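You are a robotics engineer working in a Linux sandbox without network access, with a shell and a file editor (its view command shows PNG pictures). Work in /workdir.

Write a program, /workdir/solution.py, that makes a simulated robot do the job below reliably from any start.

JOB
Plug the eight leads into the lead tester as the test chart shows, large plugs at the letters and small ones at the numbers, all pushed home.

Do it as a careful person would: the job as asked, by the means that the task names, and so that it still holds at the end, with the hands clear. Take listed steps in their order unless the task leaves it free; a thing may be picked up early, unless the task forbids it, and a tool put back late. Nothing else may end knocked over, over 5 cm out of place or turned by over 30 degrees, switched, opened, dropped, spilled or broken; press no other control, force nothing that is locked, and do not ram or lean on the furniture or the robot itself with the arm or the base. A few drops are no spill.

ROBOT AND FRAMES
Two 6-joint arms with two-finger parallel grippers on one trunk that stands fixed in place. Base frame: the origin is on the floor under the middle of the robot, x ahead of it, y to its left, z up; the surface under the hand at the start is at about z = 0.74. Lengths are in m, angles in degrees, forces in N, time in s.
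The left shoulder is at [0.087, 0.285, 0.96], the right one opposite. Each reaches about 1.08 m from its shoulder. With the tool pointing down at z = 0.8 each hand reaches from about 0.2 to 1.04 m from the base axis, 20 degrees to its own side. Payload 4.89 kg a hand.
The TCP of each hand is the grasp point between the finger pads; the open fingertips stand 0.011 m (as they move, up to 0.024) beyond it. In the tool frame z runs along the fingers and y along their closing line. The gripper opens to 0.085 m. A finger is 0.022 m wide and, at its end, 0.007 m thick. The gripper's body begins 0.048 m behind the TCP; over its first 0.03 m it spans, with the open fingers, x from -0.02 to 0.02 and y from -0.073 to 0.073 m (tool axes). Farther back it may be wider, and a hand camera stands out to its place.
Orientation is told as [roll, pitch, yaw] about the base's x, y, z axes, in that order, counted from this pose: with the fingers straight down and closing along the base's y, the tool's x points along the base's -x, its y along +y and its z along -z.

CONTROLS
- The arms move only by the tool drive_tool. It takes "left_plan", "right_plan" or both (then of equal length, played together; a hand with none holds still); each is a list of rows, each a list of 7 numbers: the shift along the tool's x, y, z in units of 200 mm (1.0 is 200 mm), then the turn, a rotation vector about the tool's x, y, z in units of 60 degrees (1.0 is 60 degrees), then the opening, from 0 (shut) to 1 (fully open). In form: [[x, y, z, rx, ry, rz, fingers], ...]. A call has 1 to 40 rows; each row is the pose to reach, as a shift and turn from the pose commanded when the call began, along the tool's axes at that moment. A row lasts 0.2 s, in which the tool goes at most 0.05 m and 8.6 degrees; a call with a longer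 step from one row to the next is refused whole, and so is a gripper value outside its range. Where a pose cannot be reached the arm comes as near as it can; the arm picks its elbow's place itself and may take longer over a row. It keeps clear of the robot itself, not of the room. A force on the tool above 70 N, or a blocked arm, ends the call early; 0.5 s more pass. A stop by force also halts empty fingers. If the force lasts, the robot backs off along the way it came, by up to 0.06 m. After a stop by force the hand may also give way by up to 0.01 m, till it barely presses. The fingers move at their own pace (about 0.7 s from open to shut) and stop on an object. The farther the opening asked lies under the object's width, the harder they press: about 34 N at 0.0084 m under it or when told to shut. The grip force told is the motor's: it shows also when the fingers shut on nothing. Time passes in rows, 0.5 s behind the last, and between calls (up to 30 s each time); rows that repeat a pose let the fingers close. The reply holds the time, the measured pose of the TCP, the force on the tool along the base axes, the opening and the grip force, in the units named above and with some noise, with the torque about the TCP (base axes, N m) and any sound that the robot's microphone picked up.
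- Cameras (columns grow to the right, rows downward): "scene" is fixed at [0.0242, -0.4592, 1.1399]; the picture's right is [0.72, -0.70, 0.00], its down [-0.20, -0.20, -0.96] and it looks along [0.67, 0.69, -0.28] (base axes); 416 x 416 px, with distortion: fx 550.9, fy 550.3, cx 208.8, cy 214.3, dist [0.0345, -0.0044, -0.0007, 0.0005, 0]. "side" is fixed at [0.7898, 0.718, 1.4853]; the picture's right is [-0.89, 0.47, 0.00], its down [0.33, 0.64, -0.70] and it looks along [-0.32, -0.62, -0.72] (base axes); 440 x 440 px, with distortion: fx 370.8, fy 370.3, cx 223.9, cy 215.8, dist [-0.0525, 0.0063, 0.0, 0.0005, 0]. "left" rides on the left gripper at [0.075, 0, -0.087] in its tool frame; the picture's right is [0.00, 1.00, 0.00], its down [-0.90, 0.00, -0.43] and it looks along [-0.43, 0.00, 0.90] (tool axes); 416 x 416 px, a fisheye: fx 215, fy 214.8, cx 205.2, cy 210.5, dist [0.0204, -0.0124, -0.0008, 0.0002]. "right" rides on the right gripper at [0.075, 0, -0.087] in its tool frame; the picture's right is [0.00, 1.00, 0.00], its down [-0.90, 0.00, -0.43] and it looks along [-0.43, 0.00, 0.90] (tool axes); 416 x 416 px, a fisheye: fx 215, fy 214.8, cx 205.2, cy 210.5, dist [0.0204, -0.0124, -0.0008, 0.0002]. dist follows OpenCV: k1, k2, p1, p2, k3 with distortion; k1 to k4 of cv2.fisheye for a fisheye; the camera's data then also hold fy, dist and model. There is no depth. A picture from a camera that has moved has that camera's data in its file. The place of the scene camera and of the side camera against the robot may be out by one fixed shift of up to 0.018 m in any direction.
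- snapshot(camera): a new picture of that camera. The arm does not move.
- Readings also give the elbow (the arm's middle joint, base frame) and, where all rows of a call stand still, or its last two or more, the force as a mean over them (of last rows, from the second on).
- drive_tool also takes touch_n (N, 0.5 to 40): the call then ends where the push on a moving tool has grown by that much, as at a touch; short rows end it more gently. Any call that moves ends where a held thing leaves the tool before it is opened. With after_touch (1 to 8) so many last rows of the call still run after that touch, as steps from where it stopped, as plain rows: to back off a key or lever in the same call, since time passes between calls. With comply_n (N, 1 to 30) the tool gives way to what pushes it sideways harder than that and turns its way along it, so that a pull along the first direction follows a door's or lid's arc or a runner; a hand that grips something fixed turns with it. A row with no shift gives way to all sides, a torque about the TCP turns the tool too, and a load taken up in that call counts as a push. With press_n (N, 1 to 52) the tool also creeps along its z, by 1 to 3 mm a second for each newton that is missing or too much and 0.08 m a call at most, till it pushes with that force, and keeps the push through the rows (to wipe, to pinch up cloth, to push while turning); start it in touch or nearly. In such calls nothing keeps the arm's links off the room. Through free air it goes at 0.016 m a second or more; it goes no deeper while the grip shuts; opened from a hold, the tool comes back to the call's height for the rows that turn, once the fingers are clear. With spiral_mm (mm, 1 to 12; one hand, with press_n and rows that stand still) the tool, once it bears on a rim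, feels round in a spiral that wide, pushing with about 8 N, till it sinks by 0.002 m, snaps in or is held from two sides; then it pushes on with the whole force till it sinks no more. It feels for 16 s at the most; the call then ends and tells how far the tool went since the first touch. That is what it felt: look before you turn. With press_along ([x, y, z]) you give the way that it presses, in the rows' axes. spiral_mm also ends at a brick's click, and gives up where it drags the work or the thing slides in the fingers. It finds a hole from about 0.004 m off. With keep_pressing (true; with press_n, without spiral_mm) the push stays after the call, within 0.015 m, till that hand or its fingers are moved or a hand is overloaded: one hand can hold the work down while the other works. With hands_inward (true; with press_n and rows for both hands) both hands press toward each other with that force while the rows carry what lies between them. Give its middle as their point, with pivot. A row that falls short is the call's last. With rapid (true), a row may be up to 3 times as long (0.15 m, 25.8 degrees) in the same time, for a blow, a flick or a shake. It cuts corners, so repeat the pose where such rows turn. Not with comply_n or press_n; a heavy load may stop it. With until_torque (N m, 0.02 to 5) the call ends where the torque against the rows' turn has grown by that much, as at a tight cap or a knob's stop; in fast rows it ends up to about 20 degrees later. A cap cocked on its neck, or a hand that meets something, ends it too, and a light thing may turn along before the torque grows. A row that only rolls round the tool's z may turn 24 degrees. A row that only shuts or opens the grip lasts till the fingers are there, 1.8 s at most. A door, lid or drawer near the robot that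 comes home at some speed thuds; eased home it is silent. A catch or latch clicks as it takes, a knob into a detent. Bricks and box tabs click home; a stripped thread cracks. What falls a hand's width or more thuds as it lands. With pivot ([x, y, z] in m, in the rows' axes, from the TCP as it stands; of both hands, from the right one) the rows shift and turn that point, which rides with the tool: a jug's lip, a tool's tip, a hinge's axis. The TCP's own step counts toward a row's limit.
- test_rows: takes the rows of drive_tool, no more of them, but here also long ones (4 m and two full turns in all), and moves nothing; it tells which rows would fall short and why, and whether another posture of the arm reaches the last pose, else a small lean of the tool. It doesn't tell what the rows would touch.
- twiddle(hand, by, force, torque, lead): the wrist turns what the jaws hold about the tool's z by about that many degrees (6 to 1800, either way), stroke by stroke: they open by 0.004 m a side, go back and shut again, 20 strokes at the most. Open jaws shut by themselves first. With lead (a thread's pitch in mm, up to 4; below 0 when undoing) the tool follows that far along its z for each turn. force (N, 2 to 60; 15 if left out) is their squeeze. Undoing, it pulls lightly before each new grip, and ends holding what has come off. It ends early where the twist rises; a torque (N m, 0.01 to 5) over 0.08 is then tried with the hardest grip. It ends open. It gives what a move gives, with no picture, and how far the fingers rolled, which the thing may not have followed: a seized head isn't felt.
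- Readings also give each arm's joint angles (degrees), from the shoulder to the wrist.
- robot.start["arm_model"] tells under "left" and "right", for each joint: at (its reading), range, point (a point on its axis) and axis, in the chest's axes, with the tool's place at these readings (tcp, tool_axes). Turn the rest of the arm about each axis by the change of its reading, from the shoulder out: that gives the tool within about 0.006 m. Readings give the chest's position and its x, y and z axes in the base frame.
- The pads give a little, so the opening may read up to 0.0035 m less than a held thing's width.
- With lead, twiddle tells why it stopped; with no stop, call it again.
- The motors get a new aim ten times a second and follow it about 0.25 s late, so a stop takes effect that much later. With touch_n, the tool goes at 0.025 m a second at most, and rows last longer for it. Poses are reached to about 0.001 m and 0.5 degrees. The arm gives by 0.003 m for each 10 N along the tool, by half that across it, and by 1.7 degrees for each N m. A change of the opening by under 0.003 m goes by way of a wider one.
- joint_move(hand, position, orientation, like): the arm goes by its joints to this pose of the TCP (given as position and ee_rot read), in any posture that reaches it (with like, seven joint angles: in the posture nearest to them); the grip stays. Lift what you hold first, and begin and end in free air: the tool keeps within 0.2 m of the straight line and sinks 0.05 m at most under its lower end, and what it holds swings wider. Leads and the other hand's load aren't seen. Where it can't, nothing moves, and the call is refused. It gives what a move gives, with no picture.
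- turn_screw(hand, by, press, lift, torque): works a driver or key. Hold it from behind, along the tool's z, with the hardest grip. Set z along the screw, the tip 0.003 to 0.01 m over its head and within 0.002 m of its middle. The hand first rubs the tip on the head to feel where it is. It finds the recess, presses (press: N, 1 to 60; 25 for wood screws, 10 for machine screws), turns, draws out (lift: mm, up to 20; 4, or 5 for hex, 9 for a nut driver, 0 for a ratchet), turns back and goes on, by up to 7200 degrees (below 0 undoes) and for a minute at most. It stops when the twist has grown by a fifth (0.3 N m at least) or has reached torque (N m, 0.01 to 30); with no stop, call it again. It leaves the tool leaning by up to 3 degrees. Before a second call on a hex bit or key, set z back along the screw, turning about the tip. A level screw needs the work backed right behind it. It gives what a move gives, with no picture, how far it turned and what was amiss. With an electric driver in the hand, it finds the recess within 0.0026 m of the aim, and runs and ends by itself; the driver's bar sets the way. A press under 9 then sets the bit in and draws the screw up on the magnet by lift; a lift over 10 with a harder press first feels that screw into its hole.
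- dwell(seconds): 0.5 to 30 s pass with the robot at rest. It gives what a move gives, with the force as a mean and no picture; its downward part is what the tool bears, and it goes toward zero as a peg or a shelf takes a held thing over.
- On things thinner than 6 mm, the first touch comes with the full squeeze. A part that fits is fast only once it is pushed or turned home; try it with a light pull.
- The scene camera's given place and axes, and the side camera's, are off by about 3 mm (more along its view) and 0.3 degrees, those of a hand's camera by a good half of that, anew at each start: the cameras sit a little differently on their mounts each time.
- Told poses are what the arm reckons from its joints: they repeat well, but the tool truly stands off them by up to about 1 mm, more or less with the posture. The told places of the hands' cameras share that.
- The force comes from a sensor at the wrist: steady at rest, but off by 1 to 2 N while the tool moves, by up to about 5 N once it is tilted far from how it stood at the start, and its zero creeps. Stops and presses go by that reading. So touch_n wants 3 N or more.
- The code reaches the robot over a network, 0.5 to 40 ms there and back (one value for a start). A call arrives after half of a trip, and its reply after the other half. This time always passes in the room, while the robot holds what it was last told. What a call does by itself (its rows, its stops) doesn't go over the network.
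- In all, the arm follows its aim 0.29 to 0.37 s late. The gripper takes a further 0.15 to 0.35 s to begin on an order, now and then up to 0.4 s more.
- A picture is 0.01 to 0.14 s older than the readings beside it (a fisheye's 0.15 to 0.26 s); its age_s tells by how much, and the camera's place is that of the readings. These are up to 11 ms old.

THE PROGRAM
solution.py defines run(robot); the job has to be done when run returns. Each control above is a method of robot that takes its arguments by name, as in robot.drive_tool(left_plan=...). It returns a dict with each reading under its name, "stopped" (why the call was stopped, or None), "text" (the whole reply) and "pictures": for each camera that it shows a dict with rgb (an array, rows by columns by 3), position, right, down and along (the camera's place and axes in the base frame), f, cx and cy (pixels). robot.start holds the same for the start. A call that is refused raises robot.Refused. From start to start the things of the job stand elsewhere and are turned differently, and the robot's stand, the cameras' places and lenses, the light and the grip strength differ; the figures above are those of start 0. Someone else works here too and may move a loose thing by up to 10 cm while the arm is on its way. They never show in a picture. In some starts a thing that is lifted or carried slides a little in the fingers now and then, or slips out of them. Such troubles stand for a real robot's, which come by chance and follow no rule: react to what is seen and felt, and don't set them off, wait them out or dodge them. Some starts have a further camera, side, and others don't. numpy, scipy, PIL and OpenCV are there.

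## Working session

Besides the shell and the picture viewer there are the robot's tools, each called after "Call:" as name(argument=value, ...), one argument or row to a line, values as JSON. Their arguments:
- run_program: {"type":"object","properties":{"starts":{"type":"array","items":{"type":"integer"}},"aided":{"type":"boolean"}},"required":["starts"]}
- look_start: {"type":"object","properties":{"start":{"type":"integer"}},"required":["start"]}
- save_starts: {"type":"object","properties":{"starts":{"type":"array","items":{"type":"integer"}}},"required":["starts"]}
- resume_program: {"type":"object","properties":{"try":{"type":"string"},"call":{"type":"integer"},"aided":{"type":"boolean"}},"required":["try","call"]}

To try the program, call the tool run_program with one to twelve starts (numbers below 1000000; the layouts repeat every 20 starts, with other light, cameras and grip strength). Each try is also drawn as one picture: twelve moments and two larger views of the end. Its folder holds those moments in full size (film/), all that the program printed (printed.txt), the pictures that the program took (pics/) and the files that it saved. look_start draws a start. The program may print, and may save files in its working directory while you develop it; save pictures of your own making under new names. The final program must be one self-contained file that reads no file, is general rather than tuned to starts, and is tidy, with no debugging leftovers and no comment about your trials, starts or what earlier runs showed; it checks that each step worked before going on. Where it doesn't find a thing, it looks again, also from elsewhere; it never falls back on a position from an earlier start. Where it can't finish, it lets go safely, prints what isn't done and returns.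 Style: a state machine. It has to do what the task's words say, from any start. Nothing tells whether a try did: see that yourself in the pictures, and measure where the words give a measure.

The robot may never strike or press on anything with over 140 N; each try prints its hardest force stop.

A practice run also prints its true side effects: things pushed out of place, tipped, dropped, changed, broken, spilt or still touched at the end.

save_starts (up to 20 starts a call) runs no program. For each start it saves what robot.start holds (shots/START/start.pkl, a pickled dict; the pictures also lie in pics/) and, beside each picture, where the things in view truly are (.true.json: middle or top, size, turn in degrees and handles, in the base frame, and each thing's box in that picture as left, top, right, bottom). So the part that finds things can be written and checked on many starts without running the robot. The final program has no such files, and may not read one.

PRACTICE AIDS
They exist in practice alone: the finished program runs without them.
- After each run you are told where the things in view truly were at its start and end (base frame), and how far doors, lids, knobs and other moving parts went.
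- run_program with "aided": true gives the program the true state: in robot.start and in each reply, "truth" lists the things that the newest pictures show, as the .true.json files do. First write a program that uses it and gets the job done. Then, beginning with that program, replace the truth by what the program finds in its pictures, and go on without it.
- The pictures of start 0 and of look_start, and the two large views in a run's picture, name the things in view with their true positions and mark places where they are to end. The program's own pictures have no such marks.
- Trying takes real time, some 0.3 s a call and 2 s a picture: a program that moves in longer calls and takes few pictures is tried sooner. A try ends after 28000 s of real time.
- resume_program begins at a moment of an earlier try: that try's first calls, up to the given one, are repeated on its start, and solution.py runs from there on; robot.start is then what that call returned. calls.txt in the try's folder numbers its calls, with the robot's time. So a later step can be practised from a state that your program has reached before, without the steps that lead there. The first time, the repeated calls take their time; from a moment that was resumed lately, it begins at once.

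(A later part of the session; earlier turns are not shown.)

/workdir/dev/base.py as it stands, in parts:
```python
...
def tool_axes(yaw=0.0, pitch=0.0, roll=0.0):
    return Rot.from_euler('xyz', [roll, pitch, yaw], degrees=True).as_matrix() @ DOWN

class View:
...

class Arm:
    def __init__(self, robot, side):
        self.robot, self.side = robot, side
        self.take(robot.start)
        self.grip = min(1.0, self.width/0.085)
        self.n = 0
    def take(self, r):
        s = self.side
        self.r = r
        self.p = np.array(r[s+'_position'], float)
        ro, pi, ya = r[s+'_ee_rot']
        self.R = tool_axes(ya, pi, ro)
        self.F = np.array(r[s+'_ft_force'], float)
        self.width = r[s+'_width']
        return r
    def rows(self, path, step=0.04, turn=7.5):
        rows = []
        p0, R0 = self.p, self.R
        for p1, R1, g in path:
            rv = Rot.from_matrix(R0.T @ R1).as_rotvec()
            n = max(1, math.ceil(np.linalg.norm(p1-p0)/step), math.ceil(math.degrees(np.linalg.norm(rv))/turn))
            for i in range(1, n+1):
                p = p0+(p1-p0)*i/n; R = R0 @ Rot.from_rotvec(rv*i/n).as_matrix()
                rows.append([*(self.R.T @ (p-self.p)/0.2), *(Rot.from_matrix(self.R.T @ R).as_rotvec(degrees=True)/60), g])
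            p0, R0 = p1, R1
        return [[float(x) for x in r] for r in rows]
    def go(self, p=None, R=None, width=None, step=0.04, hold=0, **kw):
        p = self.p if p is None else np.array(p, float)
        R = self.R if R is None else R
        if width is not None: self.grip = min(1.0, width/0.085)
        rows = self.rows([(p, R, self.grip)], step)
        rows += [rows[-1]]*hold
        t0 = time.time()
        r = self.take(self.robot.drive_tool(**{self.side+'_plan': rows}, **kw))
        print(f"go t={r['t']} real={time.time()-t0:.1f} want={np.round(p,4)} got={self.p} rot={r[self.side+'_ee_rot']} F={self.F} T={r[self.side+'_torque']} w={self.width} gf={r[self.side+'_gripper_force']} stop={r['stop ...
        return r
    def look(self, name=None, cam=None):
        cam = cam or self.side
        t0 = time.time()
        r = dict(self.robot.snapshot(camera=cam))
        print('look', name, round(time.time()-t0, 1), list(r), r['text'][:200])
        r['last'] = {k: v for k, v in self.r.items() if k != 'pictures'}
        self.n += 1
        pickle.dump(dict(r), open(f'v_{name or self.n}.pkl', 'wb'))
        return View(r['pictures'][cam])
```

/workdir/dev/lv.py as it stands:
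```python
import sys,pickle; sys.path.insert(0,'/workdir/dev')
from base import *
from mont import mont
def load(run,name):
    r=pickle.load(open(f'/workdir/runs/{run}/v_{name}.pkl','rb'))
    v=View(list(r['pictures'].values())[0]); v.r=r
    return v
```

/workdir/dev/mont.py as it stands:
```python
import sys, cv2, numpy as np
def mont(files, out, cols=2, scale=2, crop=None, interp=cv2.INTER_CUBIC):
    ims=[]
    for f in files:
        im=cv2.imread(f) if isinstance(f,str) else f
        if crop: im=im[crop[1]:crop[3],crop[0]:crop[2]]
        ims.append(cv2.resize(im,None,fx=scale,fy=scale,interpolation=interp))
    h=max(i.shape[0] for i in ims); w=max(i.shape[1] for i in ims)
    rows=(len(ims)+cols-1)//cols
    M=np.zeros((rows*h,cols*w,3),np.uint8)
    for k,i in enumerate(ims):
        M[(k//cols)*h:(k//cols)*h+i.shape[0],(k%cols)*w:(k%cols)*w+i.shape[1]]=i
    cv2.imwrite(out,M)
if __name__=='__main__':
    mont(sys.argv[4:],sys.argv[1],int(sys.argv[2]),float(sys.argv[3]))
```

View /workdir/v/a.png

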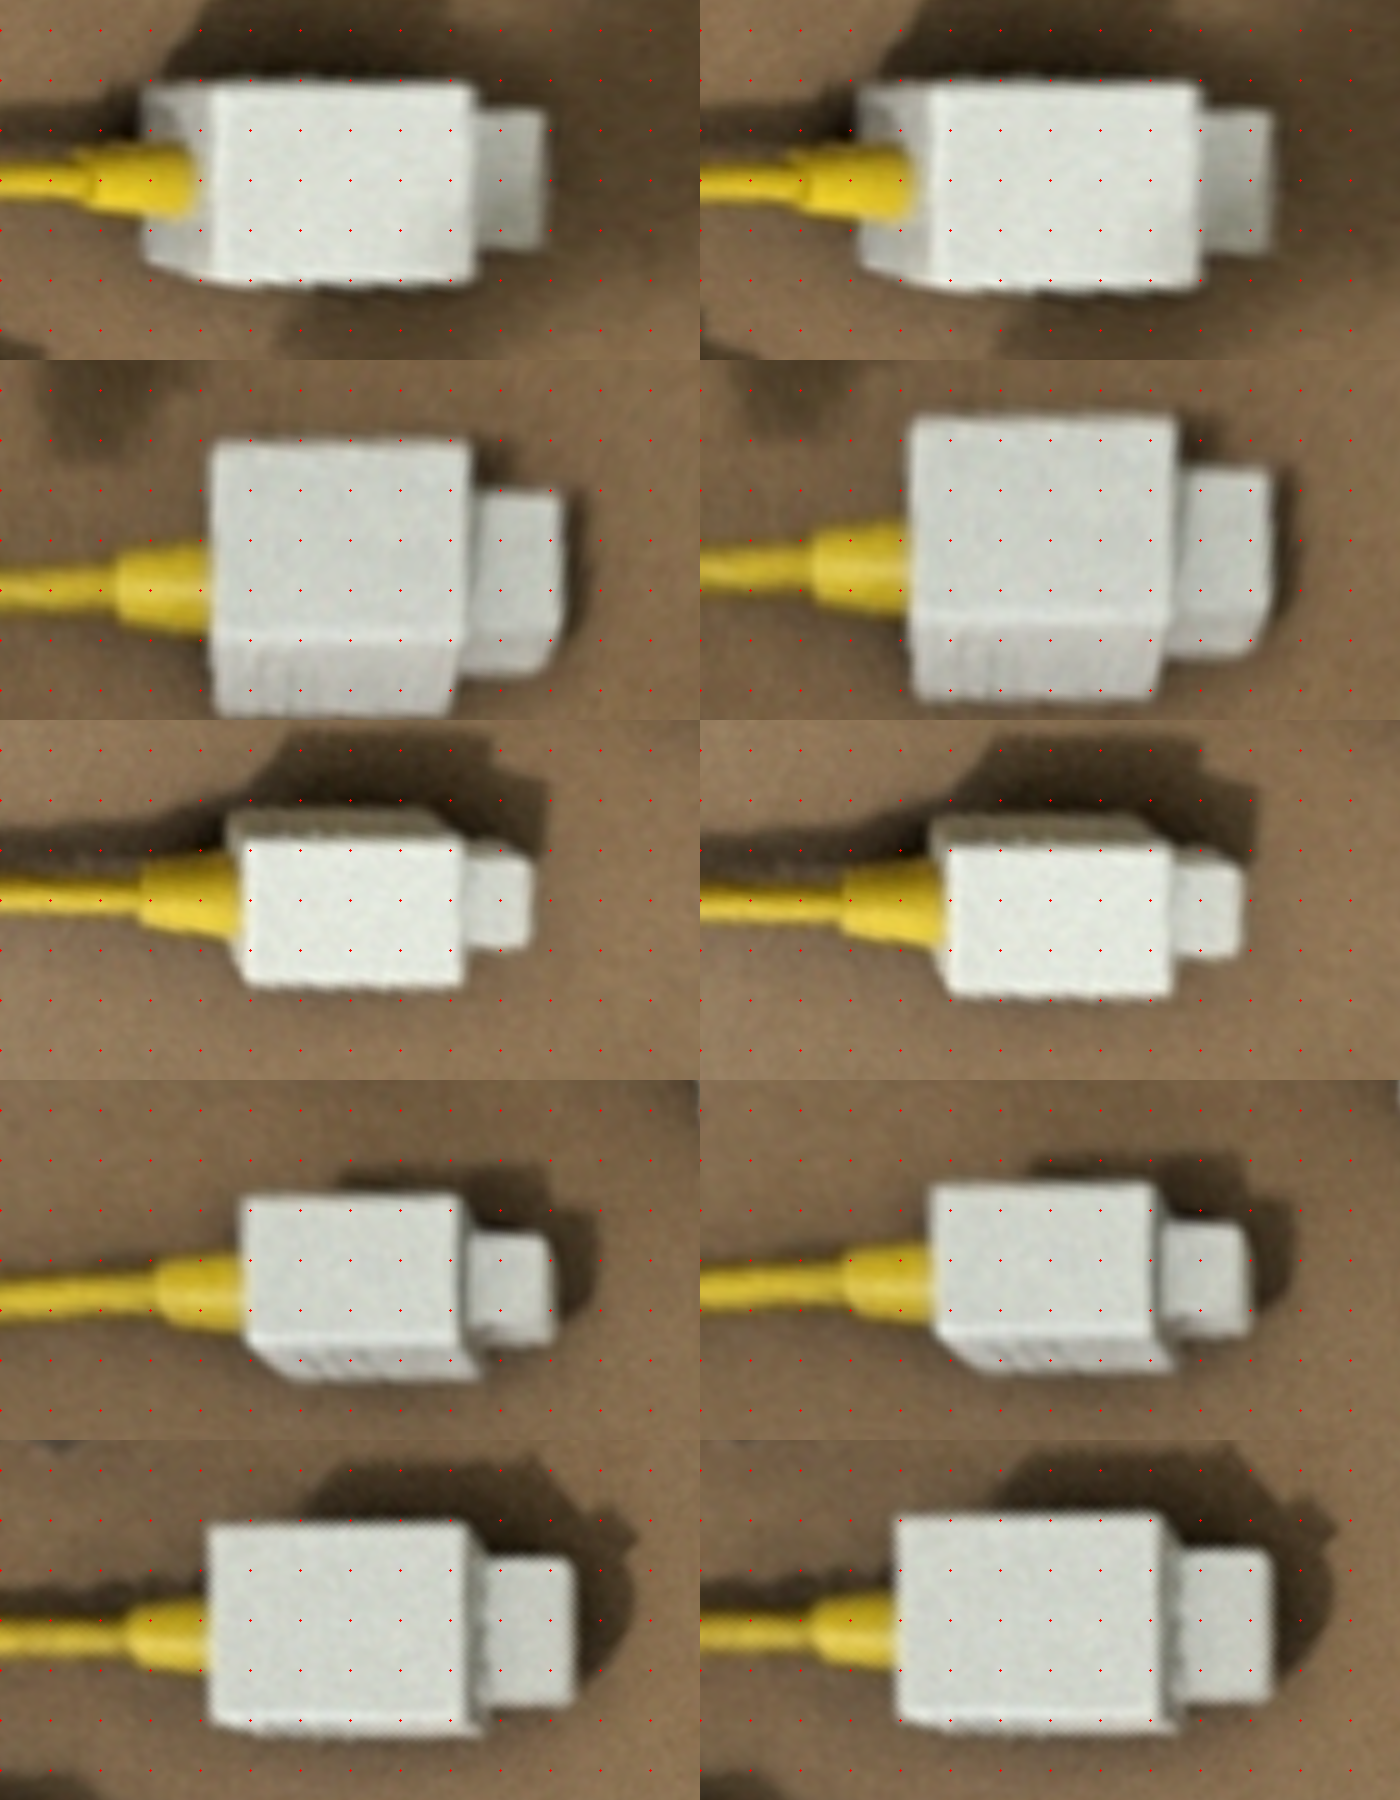

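```bash
cd /workdir; python3 - <<'E'
s=open('dev/base.py').read()
i=s.index('class Arm')
s=s[:i]+'''class Arm:
    def __init__(self, robot, side):
        self.robot, self.side = robot, side
        self.take(robot.start)
        self.cp, self.cR = self.p, self.R
        self.grip = min(1.0, self.width/0.085)
        self.n = 0
    def take(self, r):
        s = self.side
        self.r = r
        self.p = np.array(r[s+'_position'], float)
        ro, pi, ya = r[s+'_ee_rot']
        self.R = tool_axes(ya, pi, ro)
        self.F = np.array(r[s+'_ft_force'], float)
        self.width = r[s+'_width']
        return r
    def rows(self, path, step=0.04, turn=7.5):
        rows = []
        p0, R0 = self.cp, self.cR
        for p1, R1, g in path:
            rv = Rot.from_matrix(R0.T @ R1).as_rotvec()
            n = max(1, math.ceil(np.linalg.norm(p1-p0)/step), math.ceil(math.degrees(np.linalg.norm(rv))/turn))
            for i in range(1, n+1):
                p = p0+(p1-p0)*i/n; R = R0 @ Rot.from_rotvec(rv*i/n).as_matrix()
                rows.append([*(self.cR.T @ (p-self.cp)/0.2), *(Rot.from_matrix(self.cR.T @ R).as_rotvec(degrees=True)/60), g])
            p0, R0 = p1, R1
        return [[float(x) for x in r] for r in rows]
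    def go(self, p=None, R=None, width=None, step=0.04, hold=0, **kw):
        p = self.cp if p is None else np.array(p, float)
        R = self.cR if R is None else R
        if width is not None: self.grip = min(1.0, width/0.085)
        rows = self.rows([(p, R, self.grip)], step)
        rows += [rows[-1]]*hold
        t0 = time.time()
        r = self.take(self.robot.drive_tool(**{self.side+'_plan': rows}, **kw))
        self.cp, self.cR = p, R
        if r['stopped'] or 'press_n' in kw: self.cp = self.p
        extra = {k: v for k, v in r.items() if not k.startswith(('left', 'right', 'chest')) and k not in ('t', 'text', 'truth', 'pictures', 'stopped')}
        print(f"go t={r['t']} ({time.time()-t0:.1f}) err={np.round((self.p-p)*1000,1)} p={self.p} rot={r[self.side+'_ee_rot']} F={self.F} T={r[self.side+'_torque']} w={self.width} gf={r[self.side+'_gripper_force']} stop={r['stopped']} {extra or ''}")
        return r
    def look(self, name=None, cam=None):
        cam = cam or self.side
        r = dict(self.robot.snapshot(camera=cam))
        r['last'] = {k: v for k, v in self.r.items() if k != 'pictures'}
        self.n += 1
        pickle.dump(dict(r), open(f'v_{name or self.n}.pkl', 'wb'))
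        self.truth = {t['name']: t for t in r.get('truth', [])} if isinstance(r.get('truth'), list) else r.get('truth')
        return View(r['pictures'][cam])
'''
open('dev/base.py','w').write(s)
from pickle import load
print(str(load(open('runs/004_start0/v_p1.pkl','rb'))['truth'])[:1500])
E
cat > dev/e4.py <<'E'

def dirs(yaw):
    n = np.array([math.cos(math.radians(yaw)), math.sin(math.radians(yaw)), 0]); return n, np.array([-n[1], n[0], 0])
def run(robot):
    L = Arm(robot, 'left'); Rr = Arm(robot, 'right')
    Rr.go([0.45, -0.45, 1.1])
    c = np.array([0.65549, 0.18847, 0.7613]); yaw = -23.22
    n, s = dirs(yaw); z = np.array([0, 0, 1.0])
    a, _ = dirs(7)
    P = np.array([0.525, 0.208, 0.7655]) - 0.002*a
    L.go(P+0.03*z, tool_axes(7), 0.034)
    L.go(P, hold=2); L.look('a')
    L.go(width=0.0, hold=1); L.look('b')
    L.go(P+0.015*z, hold=2); L.look('c')
    S = c+3.5*0.038*s+0.018*z
    L.go(S-0.04*n, tool_axes(yaw), step=0.02, hold=2); L.look('d'); L.look('d2', 'side')
    L.go(S-0.027*n, hold=2); L.look('e')
    for d in np.arange(-0.025, -0.0115, 0.002):
        L.go(S+d*n, hold=2)
        if L.F@n < -25: break
    print(L.r['text'])
    L.look('f'); L.look('f2', 'side')
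    L.go(width=0.028, hold=1)
    L.go(L.cp+0.07*z-0.03*n, hold=2, width=0.028); L.look('g'); L.look('g2', 'side')
    L.go(width=0.085, hold=1); L.look('h')
    print(L.truth)
E
cat dev/base.py dev/e4.py > solution.py
```

```text
[{'name': 'red test lead', 'centre': [0.59, 0.415, 0.743], 'corners': [[0.538, 0.42, 0.742], [0.54, 0.397, 0.742], [0.673, 0.414, 0.747], [0.673, 0.414, 0.747]], 'top_z': 0.748}, {'name': 'red lead large plug', 'centre': [0.692, 0.405, 0.747], 'size': [0.02, 0.015, 0.046], 'yaw': -114.0, 'tilt': 90, 'foot_top_z': [0.74, 0.755]}, {'name': 'red lead small plug', 'centre': [0.635, 0.398, 0.746], 'size': [0.015, 0.012, 0.04], 'yaw': -114.0, 'tilt': 90, 'foot_top_z': [0.74, 0.752]}, {'name': 'orange test lead', 'centre': [0.514, -0.019, 0.743], 'corners': [[0.462, -0.017, 0.742], [0.463, -0.035, 0.742], [0.594, -0.028, 0.747], [0.594, -0.028, 0.747]], 'top_z': 0.748}, {'name': 'orange lead large plug', 'centre': [0.611, -0.041, 0.747], 'size': [0.02, 0.015, 0.046], 'yaw': -128.0, 'tilt': 90, 'foot_top_z': [0.74, 0.755]}, {'name': 'orange lead small plug', 'centre': [0.553, -0.035, 0.746], 'size': [0.015, 0.012, 0.04], 'yaw': -128.0, 'tilt': 90, 'foot_top_z': [0.74, 0.752]}, {'name': 'yellow test lead', 'centre': [0.425, 0.185, 0.743], 'corners': [[0.377, 0.189, 0.742], [0.377, 0.164, 0.742], [0.504, 0.206, 0.747], [0.504, 0.206, 0.747]], 'top_z': 0.748}, {'name': 'yellow lead large plug', 'centre': [0.525, 0.208, 0.747], 'size': [0.02, 0.015, 0.046], 'yaw': -83.0, 'tilt': 90, 'foot_top_z': [0.74, 0.755]}, {'name': 'yellow lead small plug', 'centre': [0.48, 0.173, 0.746], 'size': [0.015, 0.012, 0.04], 'yaw': -83.0, 'tilt': 90, 'foot_top_z': [0.74, 0.752]}, {'name': 'green test lead
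```

Call:
run_program(
  starts=[0],
  aided=true,
)

```text
start 0: the program ran to its end; ended at 29 s after 28 calls; force stops 0; side effects: none; picture: runs/006_start0/film.png
truly, at the start (base frame, m): red test lead middle [0.59, 0.415, 0.743]; red lead large plug middle [0.692, 0.405, 0.747], turned -114.0 degrees; red lead small plug middle [0.635, 0.398, 0.746], turned -114.0 degrees; orange test lead middle [0.514, -0.019, 0.743]; orange lead large plug middle [0.611, -0.041, 0.747], turned -128.0 degrees; orange lead small plug middle [0.553, -0.035, 0.746], turned -128.0 degrees; yellow test lead middle [0.425, 0.185, 0.743]; yellow lead large plug middle [0.525, 0.208, 0.747], turned -83.0 degrees; yellow lead small plug middle [0.48, 0.173, 0.746], turned -83.0 degrees; green test lead middle [0.435, 0.012, 0.743]; green lead large plug middle [0.534, 0.038, 0.747], turned -82.0 degrees; green lead small plug middle [0.49, 0.001, 0.746], turned -82.0 degrees; blue test lead middle [0.492, 0.466, 0.743]; blue lead large plug middle [0.594, 0.457, 0.747], turned -102.0 degrees; blue lead small plug middle [0.539, 0.437, 0.746], turned -102.0 degrees; purple test lead middle [0.426, 0.102, 0.743]
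truly, at the end (base frame, m): red test lead middle [0.59, 0.415, 0.743]; red lead large plug middle [0.692, 0.405, 0.747], turned -114.0 degrees; red lead small plug middle [0.635, 0.398, 0.746], turned -114.0 degrees; orange test lead middle [0.514, -0.019, 0.743]; orange lead large plug middle [0.611, -0.041, 0.747], turned -128.0 degrees; orange lead small plug middle [0.553, -0.035, 0.746], turned -128.0 degrees; yellow test lead middle [0.58, 0.3, 0.747]; yellow lead large plug middle [0.695, 0.317, 0.761], turned -113.0 degrees; yellow lead small plug middle [0.555, 0.197, 0.746], turned -175.0 degrees; green test lead middle [0.435, 0.012, 0.743]; green lead large plug middle [0.534, 0.038, 0.747], turned -82.0 degrees; green lead small plug middle [0.49, 0.001, 0.746], turned -82.0 degrees; blue test lead middle [0.492, 0.466, 0.743]; blue lead large plug middle [0.594, 0.457, 0.747], turned -102.0 degrees; blue lead small plug middle [0.539, 0.437, 0.746], turned -102.0 degrees; purple test lead middle [0.426, 0.102, 0.743]
114.0, 'tilt': 90, 'foot_top_z': [0.74, 0.752]}, 'orange test lead': {'name': 'orange test lead', 'centre': [0.514, -0.019, 0.743], 'corners': [[0.462, -0.017, 0.742], [0.463, -0.035, 0.742], [0.594, -0.028, 0.747], [0.594, -0.028, 0.747]], 'top_z': 0.748}, 'orange lead large plug': {'name': 'orange lead large plug', 'centre': [0.611, -0.041, 0.747], 'size': [0.02, 0.015, 0.046], 'yaw': -128.0, 'tilt': 90, 'foot_top_z': [0.74, 0.755]}, 'orange lead small plug': {'name': 'orange lead small plug', 'centre': [0.553, -0.035, 0.746], 'size': [0.015, 0.012, 0.04], 'yaw': -128.0, 'tilt': 90, 'foot_top_z': [0.74, 0.752]}, 'yellow test lead': {'name': 'yellow test lead', 'centre': [0.58, 0.3, 0.747], 'corners': [[0.532, 0.298, 0.742], [0.554, 0.215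, 0.746], [0.676, 0.325, 0.761], [0.647, 0.332, 0.757]], 'top_z': 0.761}, 'yellow lead large plug': {'name': 'yellow lead large plug', 'centre': [0.695, 0.317, 0.761], 'size': [0.02, 0.015, 0.046], 'yaw': -113.0, 'tilt': 90, 'foot_top_z': [0.753, 0.769]}, 'yellow lead small plug': {'name': 'yellow lead small plug', 'centre': [0.555, 0.197, 0.746], 'size': [0.015, 0.012, 0.04], 'yaw': -175.0, 'tilt': 90, 'foot_top_z': [0.74, 0.752]}, 'green test lead': {'name': 'green test lead', 'centre': [0.435, 0.012, 0.743], 'corners': [[0.383, 0.013, 0.742], [0.388, -0.01, 0.742], [0.513, 0.035, 0.747], [0.513, 0.035, 0.747]], 'top_z': 0.748}, 'green lead large plug': {'name': 'green lead large plug', 'centre': [0.534, 0.038, 0.747], 'size': [0.02, 0.015, 0.046], 'yaw': -82.0, 'tilt': 90, 'foot_top_z': [0.74, 0.755]}, 'green lead small plug': {'name': 'green lead small plug', 'centre': [0.49, 0.001, 0.746], 'size': [0.015, 0.012, 0.04], 'yaw': -82.0, 'tilt': 90, 'foot_top_z': [0.74, 0.752]}, 'blue test lead': {'name': 'blue test lead', 'centre': [0.492, 0.466, 0.743], 'corners': [[0.439, 0.461, 0.742], [0.573, 0.461, 0.747], [0.573, 0.461, 0.747], [0.443, 0.485, 0.742]], 'top_z': 0.748}, 'blue lead large plug': {'name': 'blue lead large plug', 'centre': [0.594, 0.457, 0.747], 'size': [0.02, 0.015, 0.046], 'yaw': -102.0, 'tilt': 90, 'foot_top_z': [0.74, 0.755]}, 'blue lead small plug': {'name': 'blue lead small plug', 'centre': [0.539, 0.437, 0.746], 'size': [0.015, 0.012, 0.04], 'yaw': -102.0, 'tilt': 90, 'foot_top_z': [0.74, 0.752]}, 'purple test lead': {'name': 'purple test lead', 'centre': [0.426, 0.102, 0.743], 'corners': [[0.377, 0.106, 0.742], [0.379, 0.08, 0.742], [0.504, 0.124, 0.747], [0.504, 0.124, 0.747]], 'top_z': 0.748}}
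```

```bash
cd /workdir; cut -c1-260 runs/006_start0/printed.txt | head -50;  python3 - <<'E'
import sys; sys.path.insert(0,'dev')
from lv import *
mont([load('006_start0',n).rgb[::-1,::-1,::-1] for n in 'a b c d e f g h'.split()]+[load('006_start0','g2').rgb[:416,:416,::-1]],'v/a.png',3,1.5)
E
```

```text
go t=2.8 (2.4) err=[-0.9  0.3  0.5] p=[ 0.4491 -0.4497  1.1005] rot=[0.2, -0.1, 0.0] F=[ 0.9 -0.1 -0.5] T=[0.01, 0.15, -0.01] w=0.0851 gf=0.1 stop=None 
go t=5.4 (2.2) err=[-0.1 -0.4 -0.4] p=[0.5229 0.2074 0.7951] rot=[0.0, -0.2, 7.0] F=[ 0.1 -0.8  0.5] T=[0.11, 0.02, 0.03] w=0.0344 gf=0.1 stop=None 
go t=6.6 (1.9) err=[ 0.4 -0.2  0.5] p=[0.5234 0.2076 0.766 ] rot=[0.0, 0.0, 7.0] F=[-0.3 -0.6  0.2] T=[0.09, -0.04, 0.01] w=0.0344 gf=0.1 stop=None 
go t=8.3 (2.0) err=[ 0.3 -0.4 -0.4] p=[0.5233 0.2074 0.7651] rot=[0.0, 0.0, 7.0] F=[-0.2 -0.5  0.8] T=[0.08, -0.02, 0.0] w=0.0203 gf=33.8 stop=None 
go t=9.5 (2.5) err=[-0.2 -0.4  0.3] p=[0.5228 0.2074 0.7808] rot=[0.0, 0.0, 7.0] F=[ 0.3 -0.7 -0.6] T=[0.1, 0.05, -0.01] w=0.0203 gf=33.6 stop=None 
go t=12.6 (7.4) err=[0.2 0.1 0.1] p=[0.6714 0.3266 0.7794] rot=[0.0, -0.2, -23.3] F=[ 0.5 -1.3  0. ] T=[0.19, 0.07, 0.01] w=0.0203 gf=34.0 stop=None 
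go t=13.9 (3.3) err=[ 0.2 -0.2  0.3] p=[0.6833 0.3211 0.7796] rot=[0.0, -0.2, -23.3] F=[-0.4 -0.3  0.1] T=[0.03, -0.07, 0.01] w=0.0203 gf=33.7 stop=None 
go t=15.2 (2.1) err=[ 0.5 -0.2  0.1] p=[0.6855 0.3204 0.7794] rot=[0.0, -0.2, -23.3] F=[-0.3 -1.   0.4] T=[0.1, -0.03, -0.01] w=0.02 gf=33.6 stop=None 
go t=16.4 (2.0) err=[ 0.1 -0.2 -0.8] p=[0.6869 0.3196 0.7785] rot=[0.0, -0.1, -23.3] F=[ 0.  -1.6 -2.4] T=[0.27, 0.02, 0.0] w=0.02 gf=33.9 stop=None 
go t=17.6 (1.9) err=[-0.4  0.2 -0.7] p=[0.6882 0.3192 0.7786] rot=[0.0, 0.1, -23.3] F=[-2.5  0.8 -2.1] T=[0.06, 0.17, 0.0] w=0.02 gf=33.8 stop=None 
go t=18.9 (2.9) err=[-0.8  0.5 -0.6] p=[0.6897 0.3187 0.7787] rot=[0.0, 0.2, -23.3] F=[-5.   0.9 -1.8] T=[0.16, 0.1, -0.01] w=0.02 gf=33.7 stop=None 
go t=20.1 (2.2) err=[-1.6  0.9 -0.6] p=[0.6907 0.3183 0.7787] rot=[0.0, 0.3, -23.3] F=[-7.1  2.3 -1. ] T=[0.17, 0.14, 0.02] w=0.02 gf=33.5 stop=None 
go t=21.3 (2.0) err=[-2.9  1.2 -0.5] p=[0.6912 0.3178 0.7788] rot=[0.1, 0.4, -23.2] F=[-8.9  4.2 -0.4] T=[0.15, 0.17, 0.03] w=0.02 gf=33.6 stop=None 
go t=22.5 (1.7) err=[-1.8  1.2 -0.5] p=[0.6942 0.317  0.7788] rot=[0.0, 0.3, -23.3] F=[-6.6  2.8 -1.7] T=[0.1, 0.26, 0.01] w=0.02 gf=33.6 stop=None {'heard': 'snap'}
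t: 22.5
left_position: [0.6942, 0.317, 0.7788]
left_ee_rot: [0.0, 0.3, -23.3]
left_ft_force: [-6.6, 2.8, -1.7]
left_mean force: [-6.96, 2.7, -1.78]
left_torque: [0.1, 0.26, 0.01]
left_width: 0.02
left_gripper_force: 33.6
left_joint angles: [-2.7, 36.8, 0.0, 98.6, 135.1, 90.2, -26.0]
left_elbow: [0.315, 0.425, 1.3001]
right_position: [0.4498, -0.4501, 1.1003]
right_ee_rot: [0.1, 0.0, 0.0]
right_ft_force: [0.9, 0.1, -0.6]
right_mean force: [0.77, -0.28, -0.6]
right_torque: [-0.01, 0.13, 0.01]
right_width: 0.0851
right_gripper_force: 0.1
right_joint angles: [-24.5, -17.0, 0.0, 110.5, 93.5, 89.9, -24.5]
right_elbow: [-0.0502, -0.362, 1.367]
left joints allow a turn about the tool's z of: [150.0, -200.0]
chest position: [0.0, 0.0003, 0.9598]
chest axes: [[1.0, 0.0, 0.0001], [0.0, 1.0, -0.0001], [-0.0001, 0.0001, 1.0]]
heard: snap
go t=24.9 (1.8) err=[-1.8  1.2 -0.5] p=[0.6942 0.317  0.7788] rot=[0.0, 0.4, -23.3] F=[ 0.2 -0.3  0.4] T=[0.04, 0.05, 0.0] w=0.0281 gf=0.1 stop=None 
go t=26.3 (1.5) err=[ 0.2 -0.2  0.1] p=[0.6686 0.3275 0.8494] rot=[-0.2, -0.1, -23.3] F=[-0.2 -0.1  0.5] T=[0.02, -0.04, -0.02] w=0.0281 gf=0.1 stop=None 
go t=28.8 (1.3) err=[ 0.4 -0.1  0.1] p=[0.6688 0.3276 0.8494] rot=[-0.2, -0.1, -23.3] F=[ 0.  -0.5  0.6] T=[0.06, 0.0, 0.0] w=0.0851 gf=0.1 stop=None 
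{'red test lead': {'name': 'red test lead', 'centre': [0.59, 0.415, 0.743], 'corners': [[0.538, 0.42, 0.742], [0.54, 0.397, 0.742], [0.673, 0.414, 0.747], [0.673, 0.414, 0.747]], 'top_z': 0.748}, 'red lead large plug': {'name': 'red lead large plug', 'centre':
```

View /workdir/v/a.png

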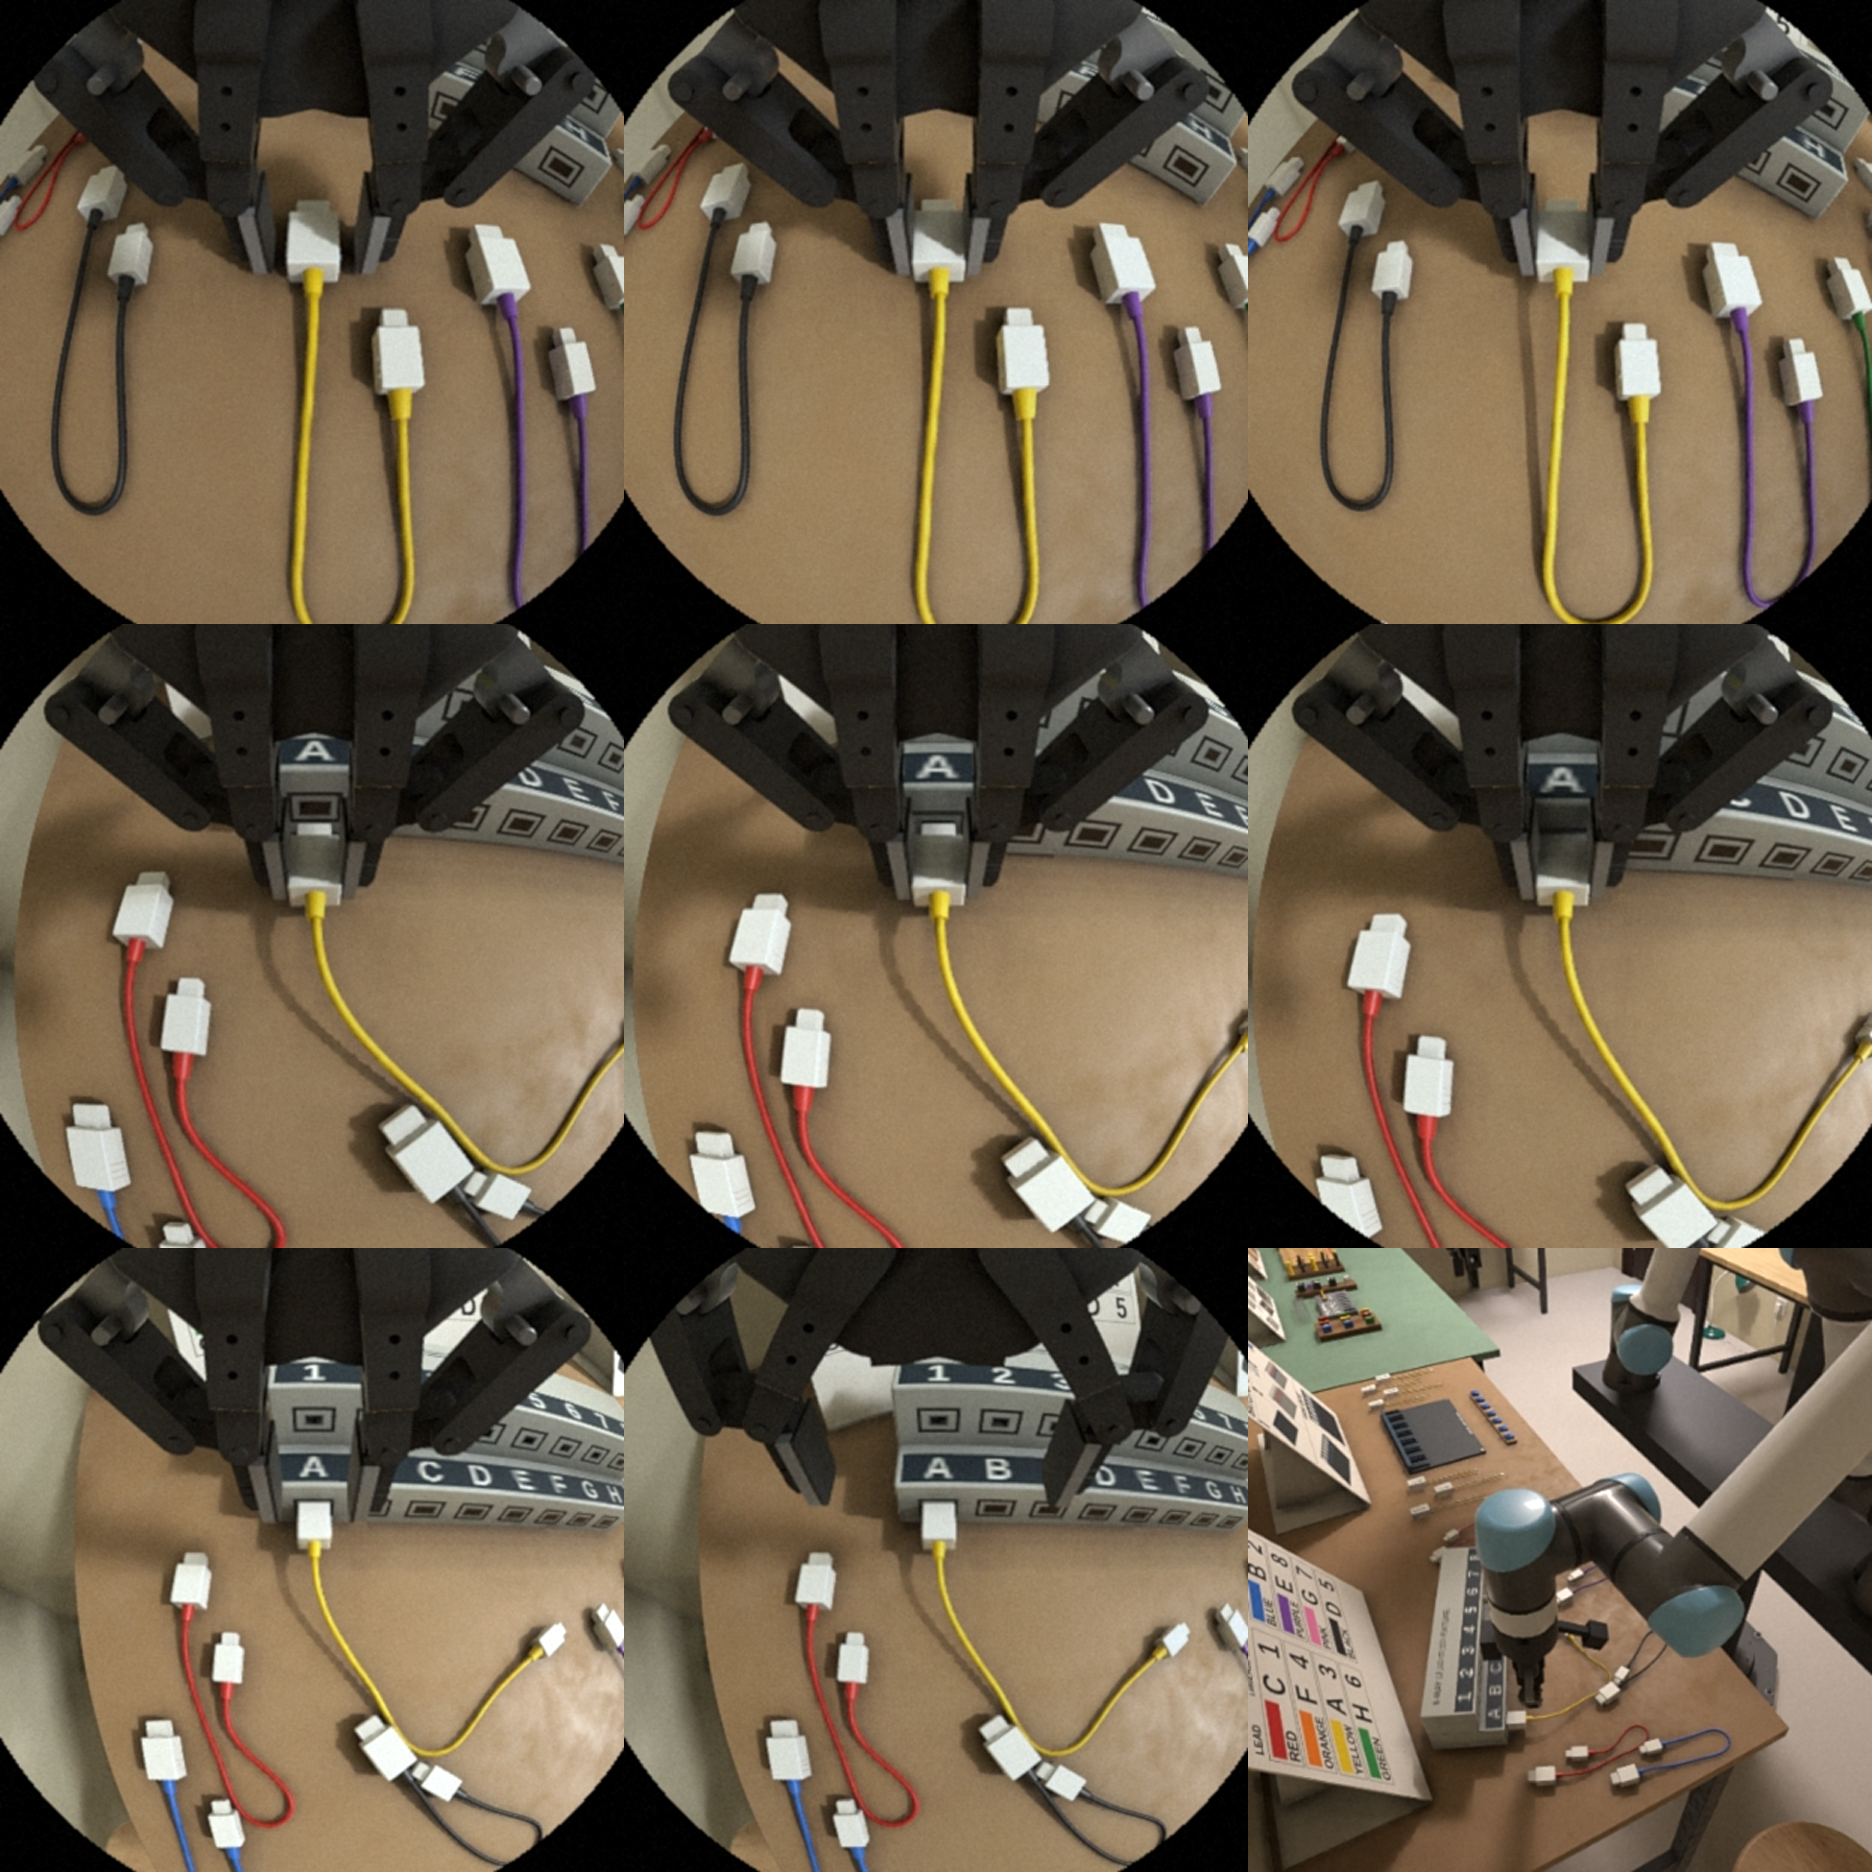

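```bash
cd /workdir; cat > dev/e5.py <<'E'

def dirs(yaw):
    n = np.array([math.cos(math.radians(yaw)), math.sin(math.radians(yaw)), 0]); return n, np.array([-n[1], n[0], 0])
def run(robot):
    L = Arm(robot, 'left'); Rr = Arm(robot, 'right')
    Rr.go([0.45, -0.2, 0.93], tool_axes(90, -45), hold=1)
    c = np.array([0.65549, 0.18847, 0.7613]); yaw = -23.22
    n, s = dirs(yaw); z = np.array([0, 0, 1.0])
    a, _ = dirs(7)
    P = np.array([0.525, 0.208, 0.7675]) - 0.003*a
    L.go(P+0.03*z, tool_axes(7), 0.034)
    L.go(P)
    L.go(width=0.0)
    def tr(nm):
        Rr.look(nm)
        for k in ('yellow lead large plug', 'yellow lead small plug'):
            if k in Rr.truth: print('    ', nm, {a: b for a, b in Rr.truth[k].items() if a in ('centre', 'yaw', 'tilt', 'foot_top_z')})
    for i, h in enumerate([0.05, 0.1, 0.15, 0.2, 0.25]):
        L.go(P+h*z, step=0.025, hold=2); tr(f'u{i}')
    L.look('u5', 'side'); L.look('u6')
    S = c+3.5*0.038*s+0.020*z
    L.go(S-0.12*n+0.22*z, tool_axes(yaw), step=0.02, hold=4); tr('d0')
    L.go(S-0.10*n+0.14*z, step=0.02, hold=1); tr('d1')
    L.go(S-0.07*n+0.07*z, step=0.02, hold=1); tr('d2')
    L.go(S-0.035*n, step=0.02, hold=1); tr('d3'); L.look('d4', 'side')
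    for off in ([0.003, 0], [0.002, 0], [0, 0.003], [0, 0.002], [0, -0.002], [0.0012, 0], [0, 0.0012]):
        Q = S+off[0]*s+off[1]*z
        print('off', off)
        L.go(Q-0.030*n, tool_axes(yaw))
        L.go(Q-0.019*n, step=0.003, hold=2)
        L.go(Q-0.030*n)
    Q = S+0.003*s+0.002*z
    L.go(Q-0.028*n)
    r = L.go(press_n=16, press_along=[-1, 0, 0], spiral_mm=5, hold=2); print(r['text'][-500:])
    print((L.p-S)@n, (L.p-S)@s, (L.p-S)@z)
    tr('e')
    B = L.p.copy()
    for d in range(1, 14):
        L.go(B-0.0015*d*n, hold=2)
    tr('f')
E
cat dev/base.py dev/e5.py > solution.py
```

```text
(no output)
```

Call:
run_program(
  starts=[0],
  aided=true,
)

```text
start 0: the program ran to its end; ended at 72 s after 63 calls; force stops 0; side effects: yellow test lead large is still touched; picture: runs/007_start0/film.png
truly, at the start (base frame, m): red test lead middle [0.59, 0.415, 0.743]; red lead large plug middle [0.692, 0.405, 0.747], turned -114.0 degrees; red lead small plug middle [0.635, 0.398, 0.746], turned -114.0 degrees; orange test lead middle [0.514, -0.019, 0.743]; orange lead large plug middle [0.611, -0.041, 0.747], turned -128.0 degrees; orange lead small plug middle [0.553, -0.035, 0.746], turned -128.0 degrees; yellow test lead middle [0.425, 0.185, 0.743]; yellow lead large plug middle [0.525, 0.208, 0.747], turned -83.0 degrees; yellow lead small plug middle [0.48, 0.173, 0.746], turned -83.0 degrees; green test lead middle [0.435, 0.012, 0.743]; green lead large plug middle [0.534, 0.038, 0.747], turned -82.0 degrees; green lead small plug middle [0.49, 0.001, 0.746], turned -82.0 degrees; blue test lead middle [0.492, 0.466, 0.743]; blue lead large plug middle [0.594, 0.457, 0.747], turned -102.0 degrees; blue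 lead small plug middle [0.539, 0.437, 0.746], turned -102.0 degrees; purple test lead middle [0.426, 0.102, 0.743]
truly, at the end (base frame, m): red test lead middle [0.59, 0.415, 0.743]; red lead large plug middle [0.692, 0.405, 0.747], turned -114.0 degrees; red lead small plug middle [0.635, 0.398, 0.746], turned -114.0 degrees; orange test lead middle [0.514, -0.019, 0.743]; orange lead large plug middle [0.611, -0.041, 0.747], turned -128.0 degrees; orange lead small plug middle [0.553, -0.035, 0.746], turned -128.0 degrees; yellow test lead middle [0.593, 0.398, 0.75]; yellow lead large plug middle [0.679, 0.324, 0.763], turned -113.0 degrees; yellow lead small plug middle [0.517, 0.359, 0.746], turned 143.0 degrees; green test lead middle [0.435, 0.012, 0.743]; green lead large plug middle [0.534, 0.038, 0.747], turned -82.0 degrees; green lead small plug middle [0.49, 0.001, 0.746], turned -82.0 degrees; blue test lead middle [0.491, 0.467, 0.743]; blue lead large plug middle [0.593, 0.458, 0.747], turned -102.0 degrees; blue lead small plug middle [0.539, 0.437, 0.746], turned -102.0 degrees; purple test lead middle [0.426, 0.102, 0.743]
 or is held from two sides; the commanded pose is now the measured one
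-0.013892439886055914 0.0011164610106169017 0.000500000000000056
     e {'centre': [0.696, 0.317, 0.762], 'yaw': -113.0, 'tilt': 87, 'foot_top_z': [0.753, 0.771]}
     e {'centre': [0.517, 0.359, 0.746], 'yaw': 143.0, 'tilt': 89, 'foot_top_z': [0.74, 0.752]}
go t=57.1 (1.7) err=[ 1.4 -0.6 -0.1] p=[0.6956 0.3172 0.7817] rot=[-1.2, 3.1, -23.5] F=[ 1.8 -2.4 -0.2] T=[0.05, -0.09, -0.02] w=0.02 gf=33.6 stop=None 
go t=58.3 (1.8) err=[ 2.7 -1.2 -0.1] p=[0.6955 0.3172 0.7817] rot=[-1.1, 2.9, -23.5] F=[ 5.7 -3.  -1.5] T=[0.1, -0.15, -0.01] w=0.02 gf=34.0 stop=None 
go t=59.5 (1.7) err=[ 2.7 -1.2 -0.1] p=[0.6942 0.3178 0.7817] rot=[-1.2, 2.8, -23.5] F=[ 7.8 -4.1 -1.9] T=[0.05, -0.09, -0.01] w=0.02 gf=33.6 stop=None 
go t=60.8 (1.7) err=[ 2.7 -1.3  0. ] p=[0.6928 0.3183 0.7818] rot=[-1.2, 2.8, -23.5] F=[ 7.7 -3.9 -1.8] T=[0.04, -0.1, 0.0] w=0.02 gf=33.6 stop=None 
go t=62.0 (1.7) err=[ 1.3 -0.9 -0.2] p=[0.69   0.3193 0.7816] rot=[-1.1, 3.0, -23.4] F=[ 4.2 -2.2 -0.2] T=[0.21, 0.04, -0.01] w=0.02 gf=33.8 stop=None 
go t=63.2 (2.9) err=[ 0.4 -0.1  0.1] p=[0.6877 0.3206 0.7819] rot=[-1.2, 3.2, -23.5] F=[ 0.3 -1.7  0.2] T=[0.16, 0.07, -0.04] w=0.02 gf=33.6 stop=None {'heard': 'pop'}
go t=64.4 (2.0) err=[0.8 0.1 0.3] p=[0.6868 0.3214 0.7821] rot=[-1.2, 3.2, -23.5] F=[ 1.1 -1.3 -0.2] T=[0.21, 0.15, -0.01] w=0.02 gf=33.4 stop=None 
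go t=65.7 (2.5) err=[ 0.4 -0.   0.2] p=[0.685  0.3219 0.782 ] rot=[-1.2, 3.2, -23.5] F=[ 0.8 -0.8 -0.3] T=[0.14, 0.12, -0.01] w=0.02 gf=33.9 stop=None 
go t=66.9 (1.5) err=[ 0.9 -0.   0. ] p=[0.6841 0.3225 0.7818] rot=[-1.2, 3.2, -23.5] F=[ 0.7 -0.6  0.2] T=[0.11, 0.08, 0.0] w=0.02 gf=33.8 stop=None 
go t=68.1 (2.9) err=[0.3 0.1 0.9] p=[0.6821 0.3232 0.7827] rot=[-1.2, 3.3, -23.5] F=[ 1.1 -1.  -0.4] T=[0.17, 0.15, 0.0] w=0.02 gf=33.7 stop=None 
go t=69.3 (3.1) err=[ 0.2 -0.6  0.8] p=[0.6806 0.3231 0.7826] rot=[-1.2, 3.2, -23.5] F=[ 0.5 -1.3 -0.3] T=[0.2, 0.05, 0.03] w=0.02 gf=34.0 stop=None 
go t=70.6 (2.8) err=[ 0.8 -0.5  0.8] p=[0.6799 0.3238 0.7826] rot=[-1.2, 3.3, -23.5] F=[ 0.5 -1.  -0.2] T=[0.17, 0.04, 0.0] w=0.02 gf=33.6 stop=None 
go t=71.8 (3.0) err=[ 0.2 -0.3  0.9] p=[0.6779 0.3246 0.7827] rot=[-1.2, 3.2, -23.5] F=[ 0.5 -1.5 -0.5] T=[0.2, 0.07, 0.01] w=0.02 gf=33.6 stop=None 
     f {'centre': [0.679, 0.324, 0.763], 'yaw': -113.0, 'tilt': 87, 'foot_top_z': [0.754, 0.771]}
     f {'centre': [0.517, 0.359, 0.746], 'yaw': 143.0, 'tilt': 89, 'foot_top_z': [0.74, 0.752]}
```

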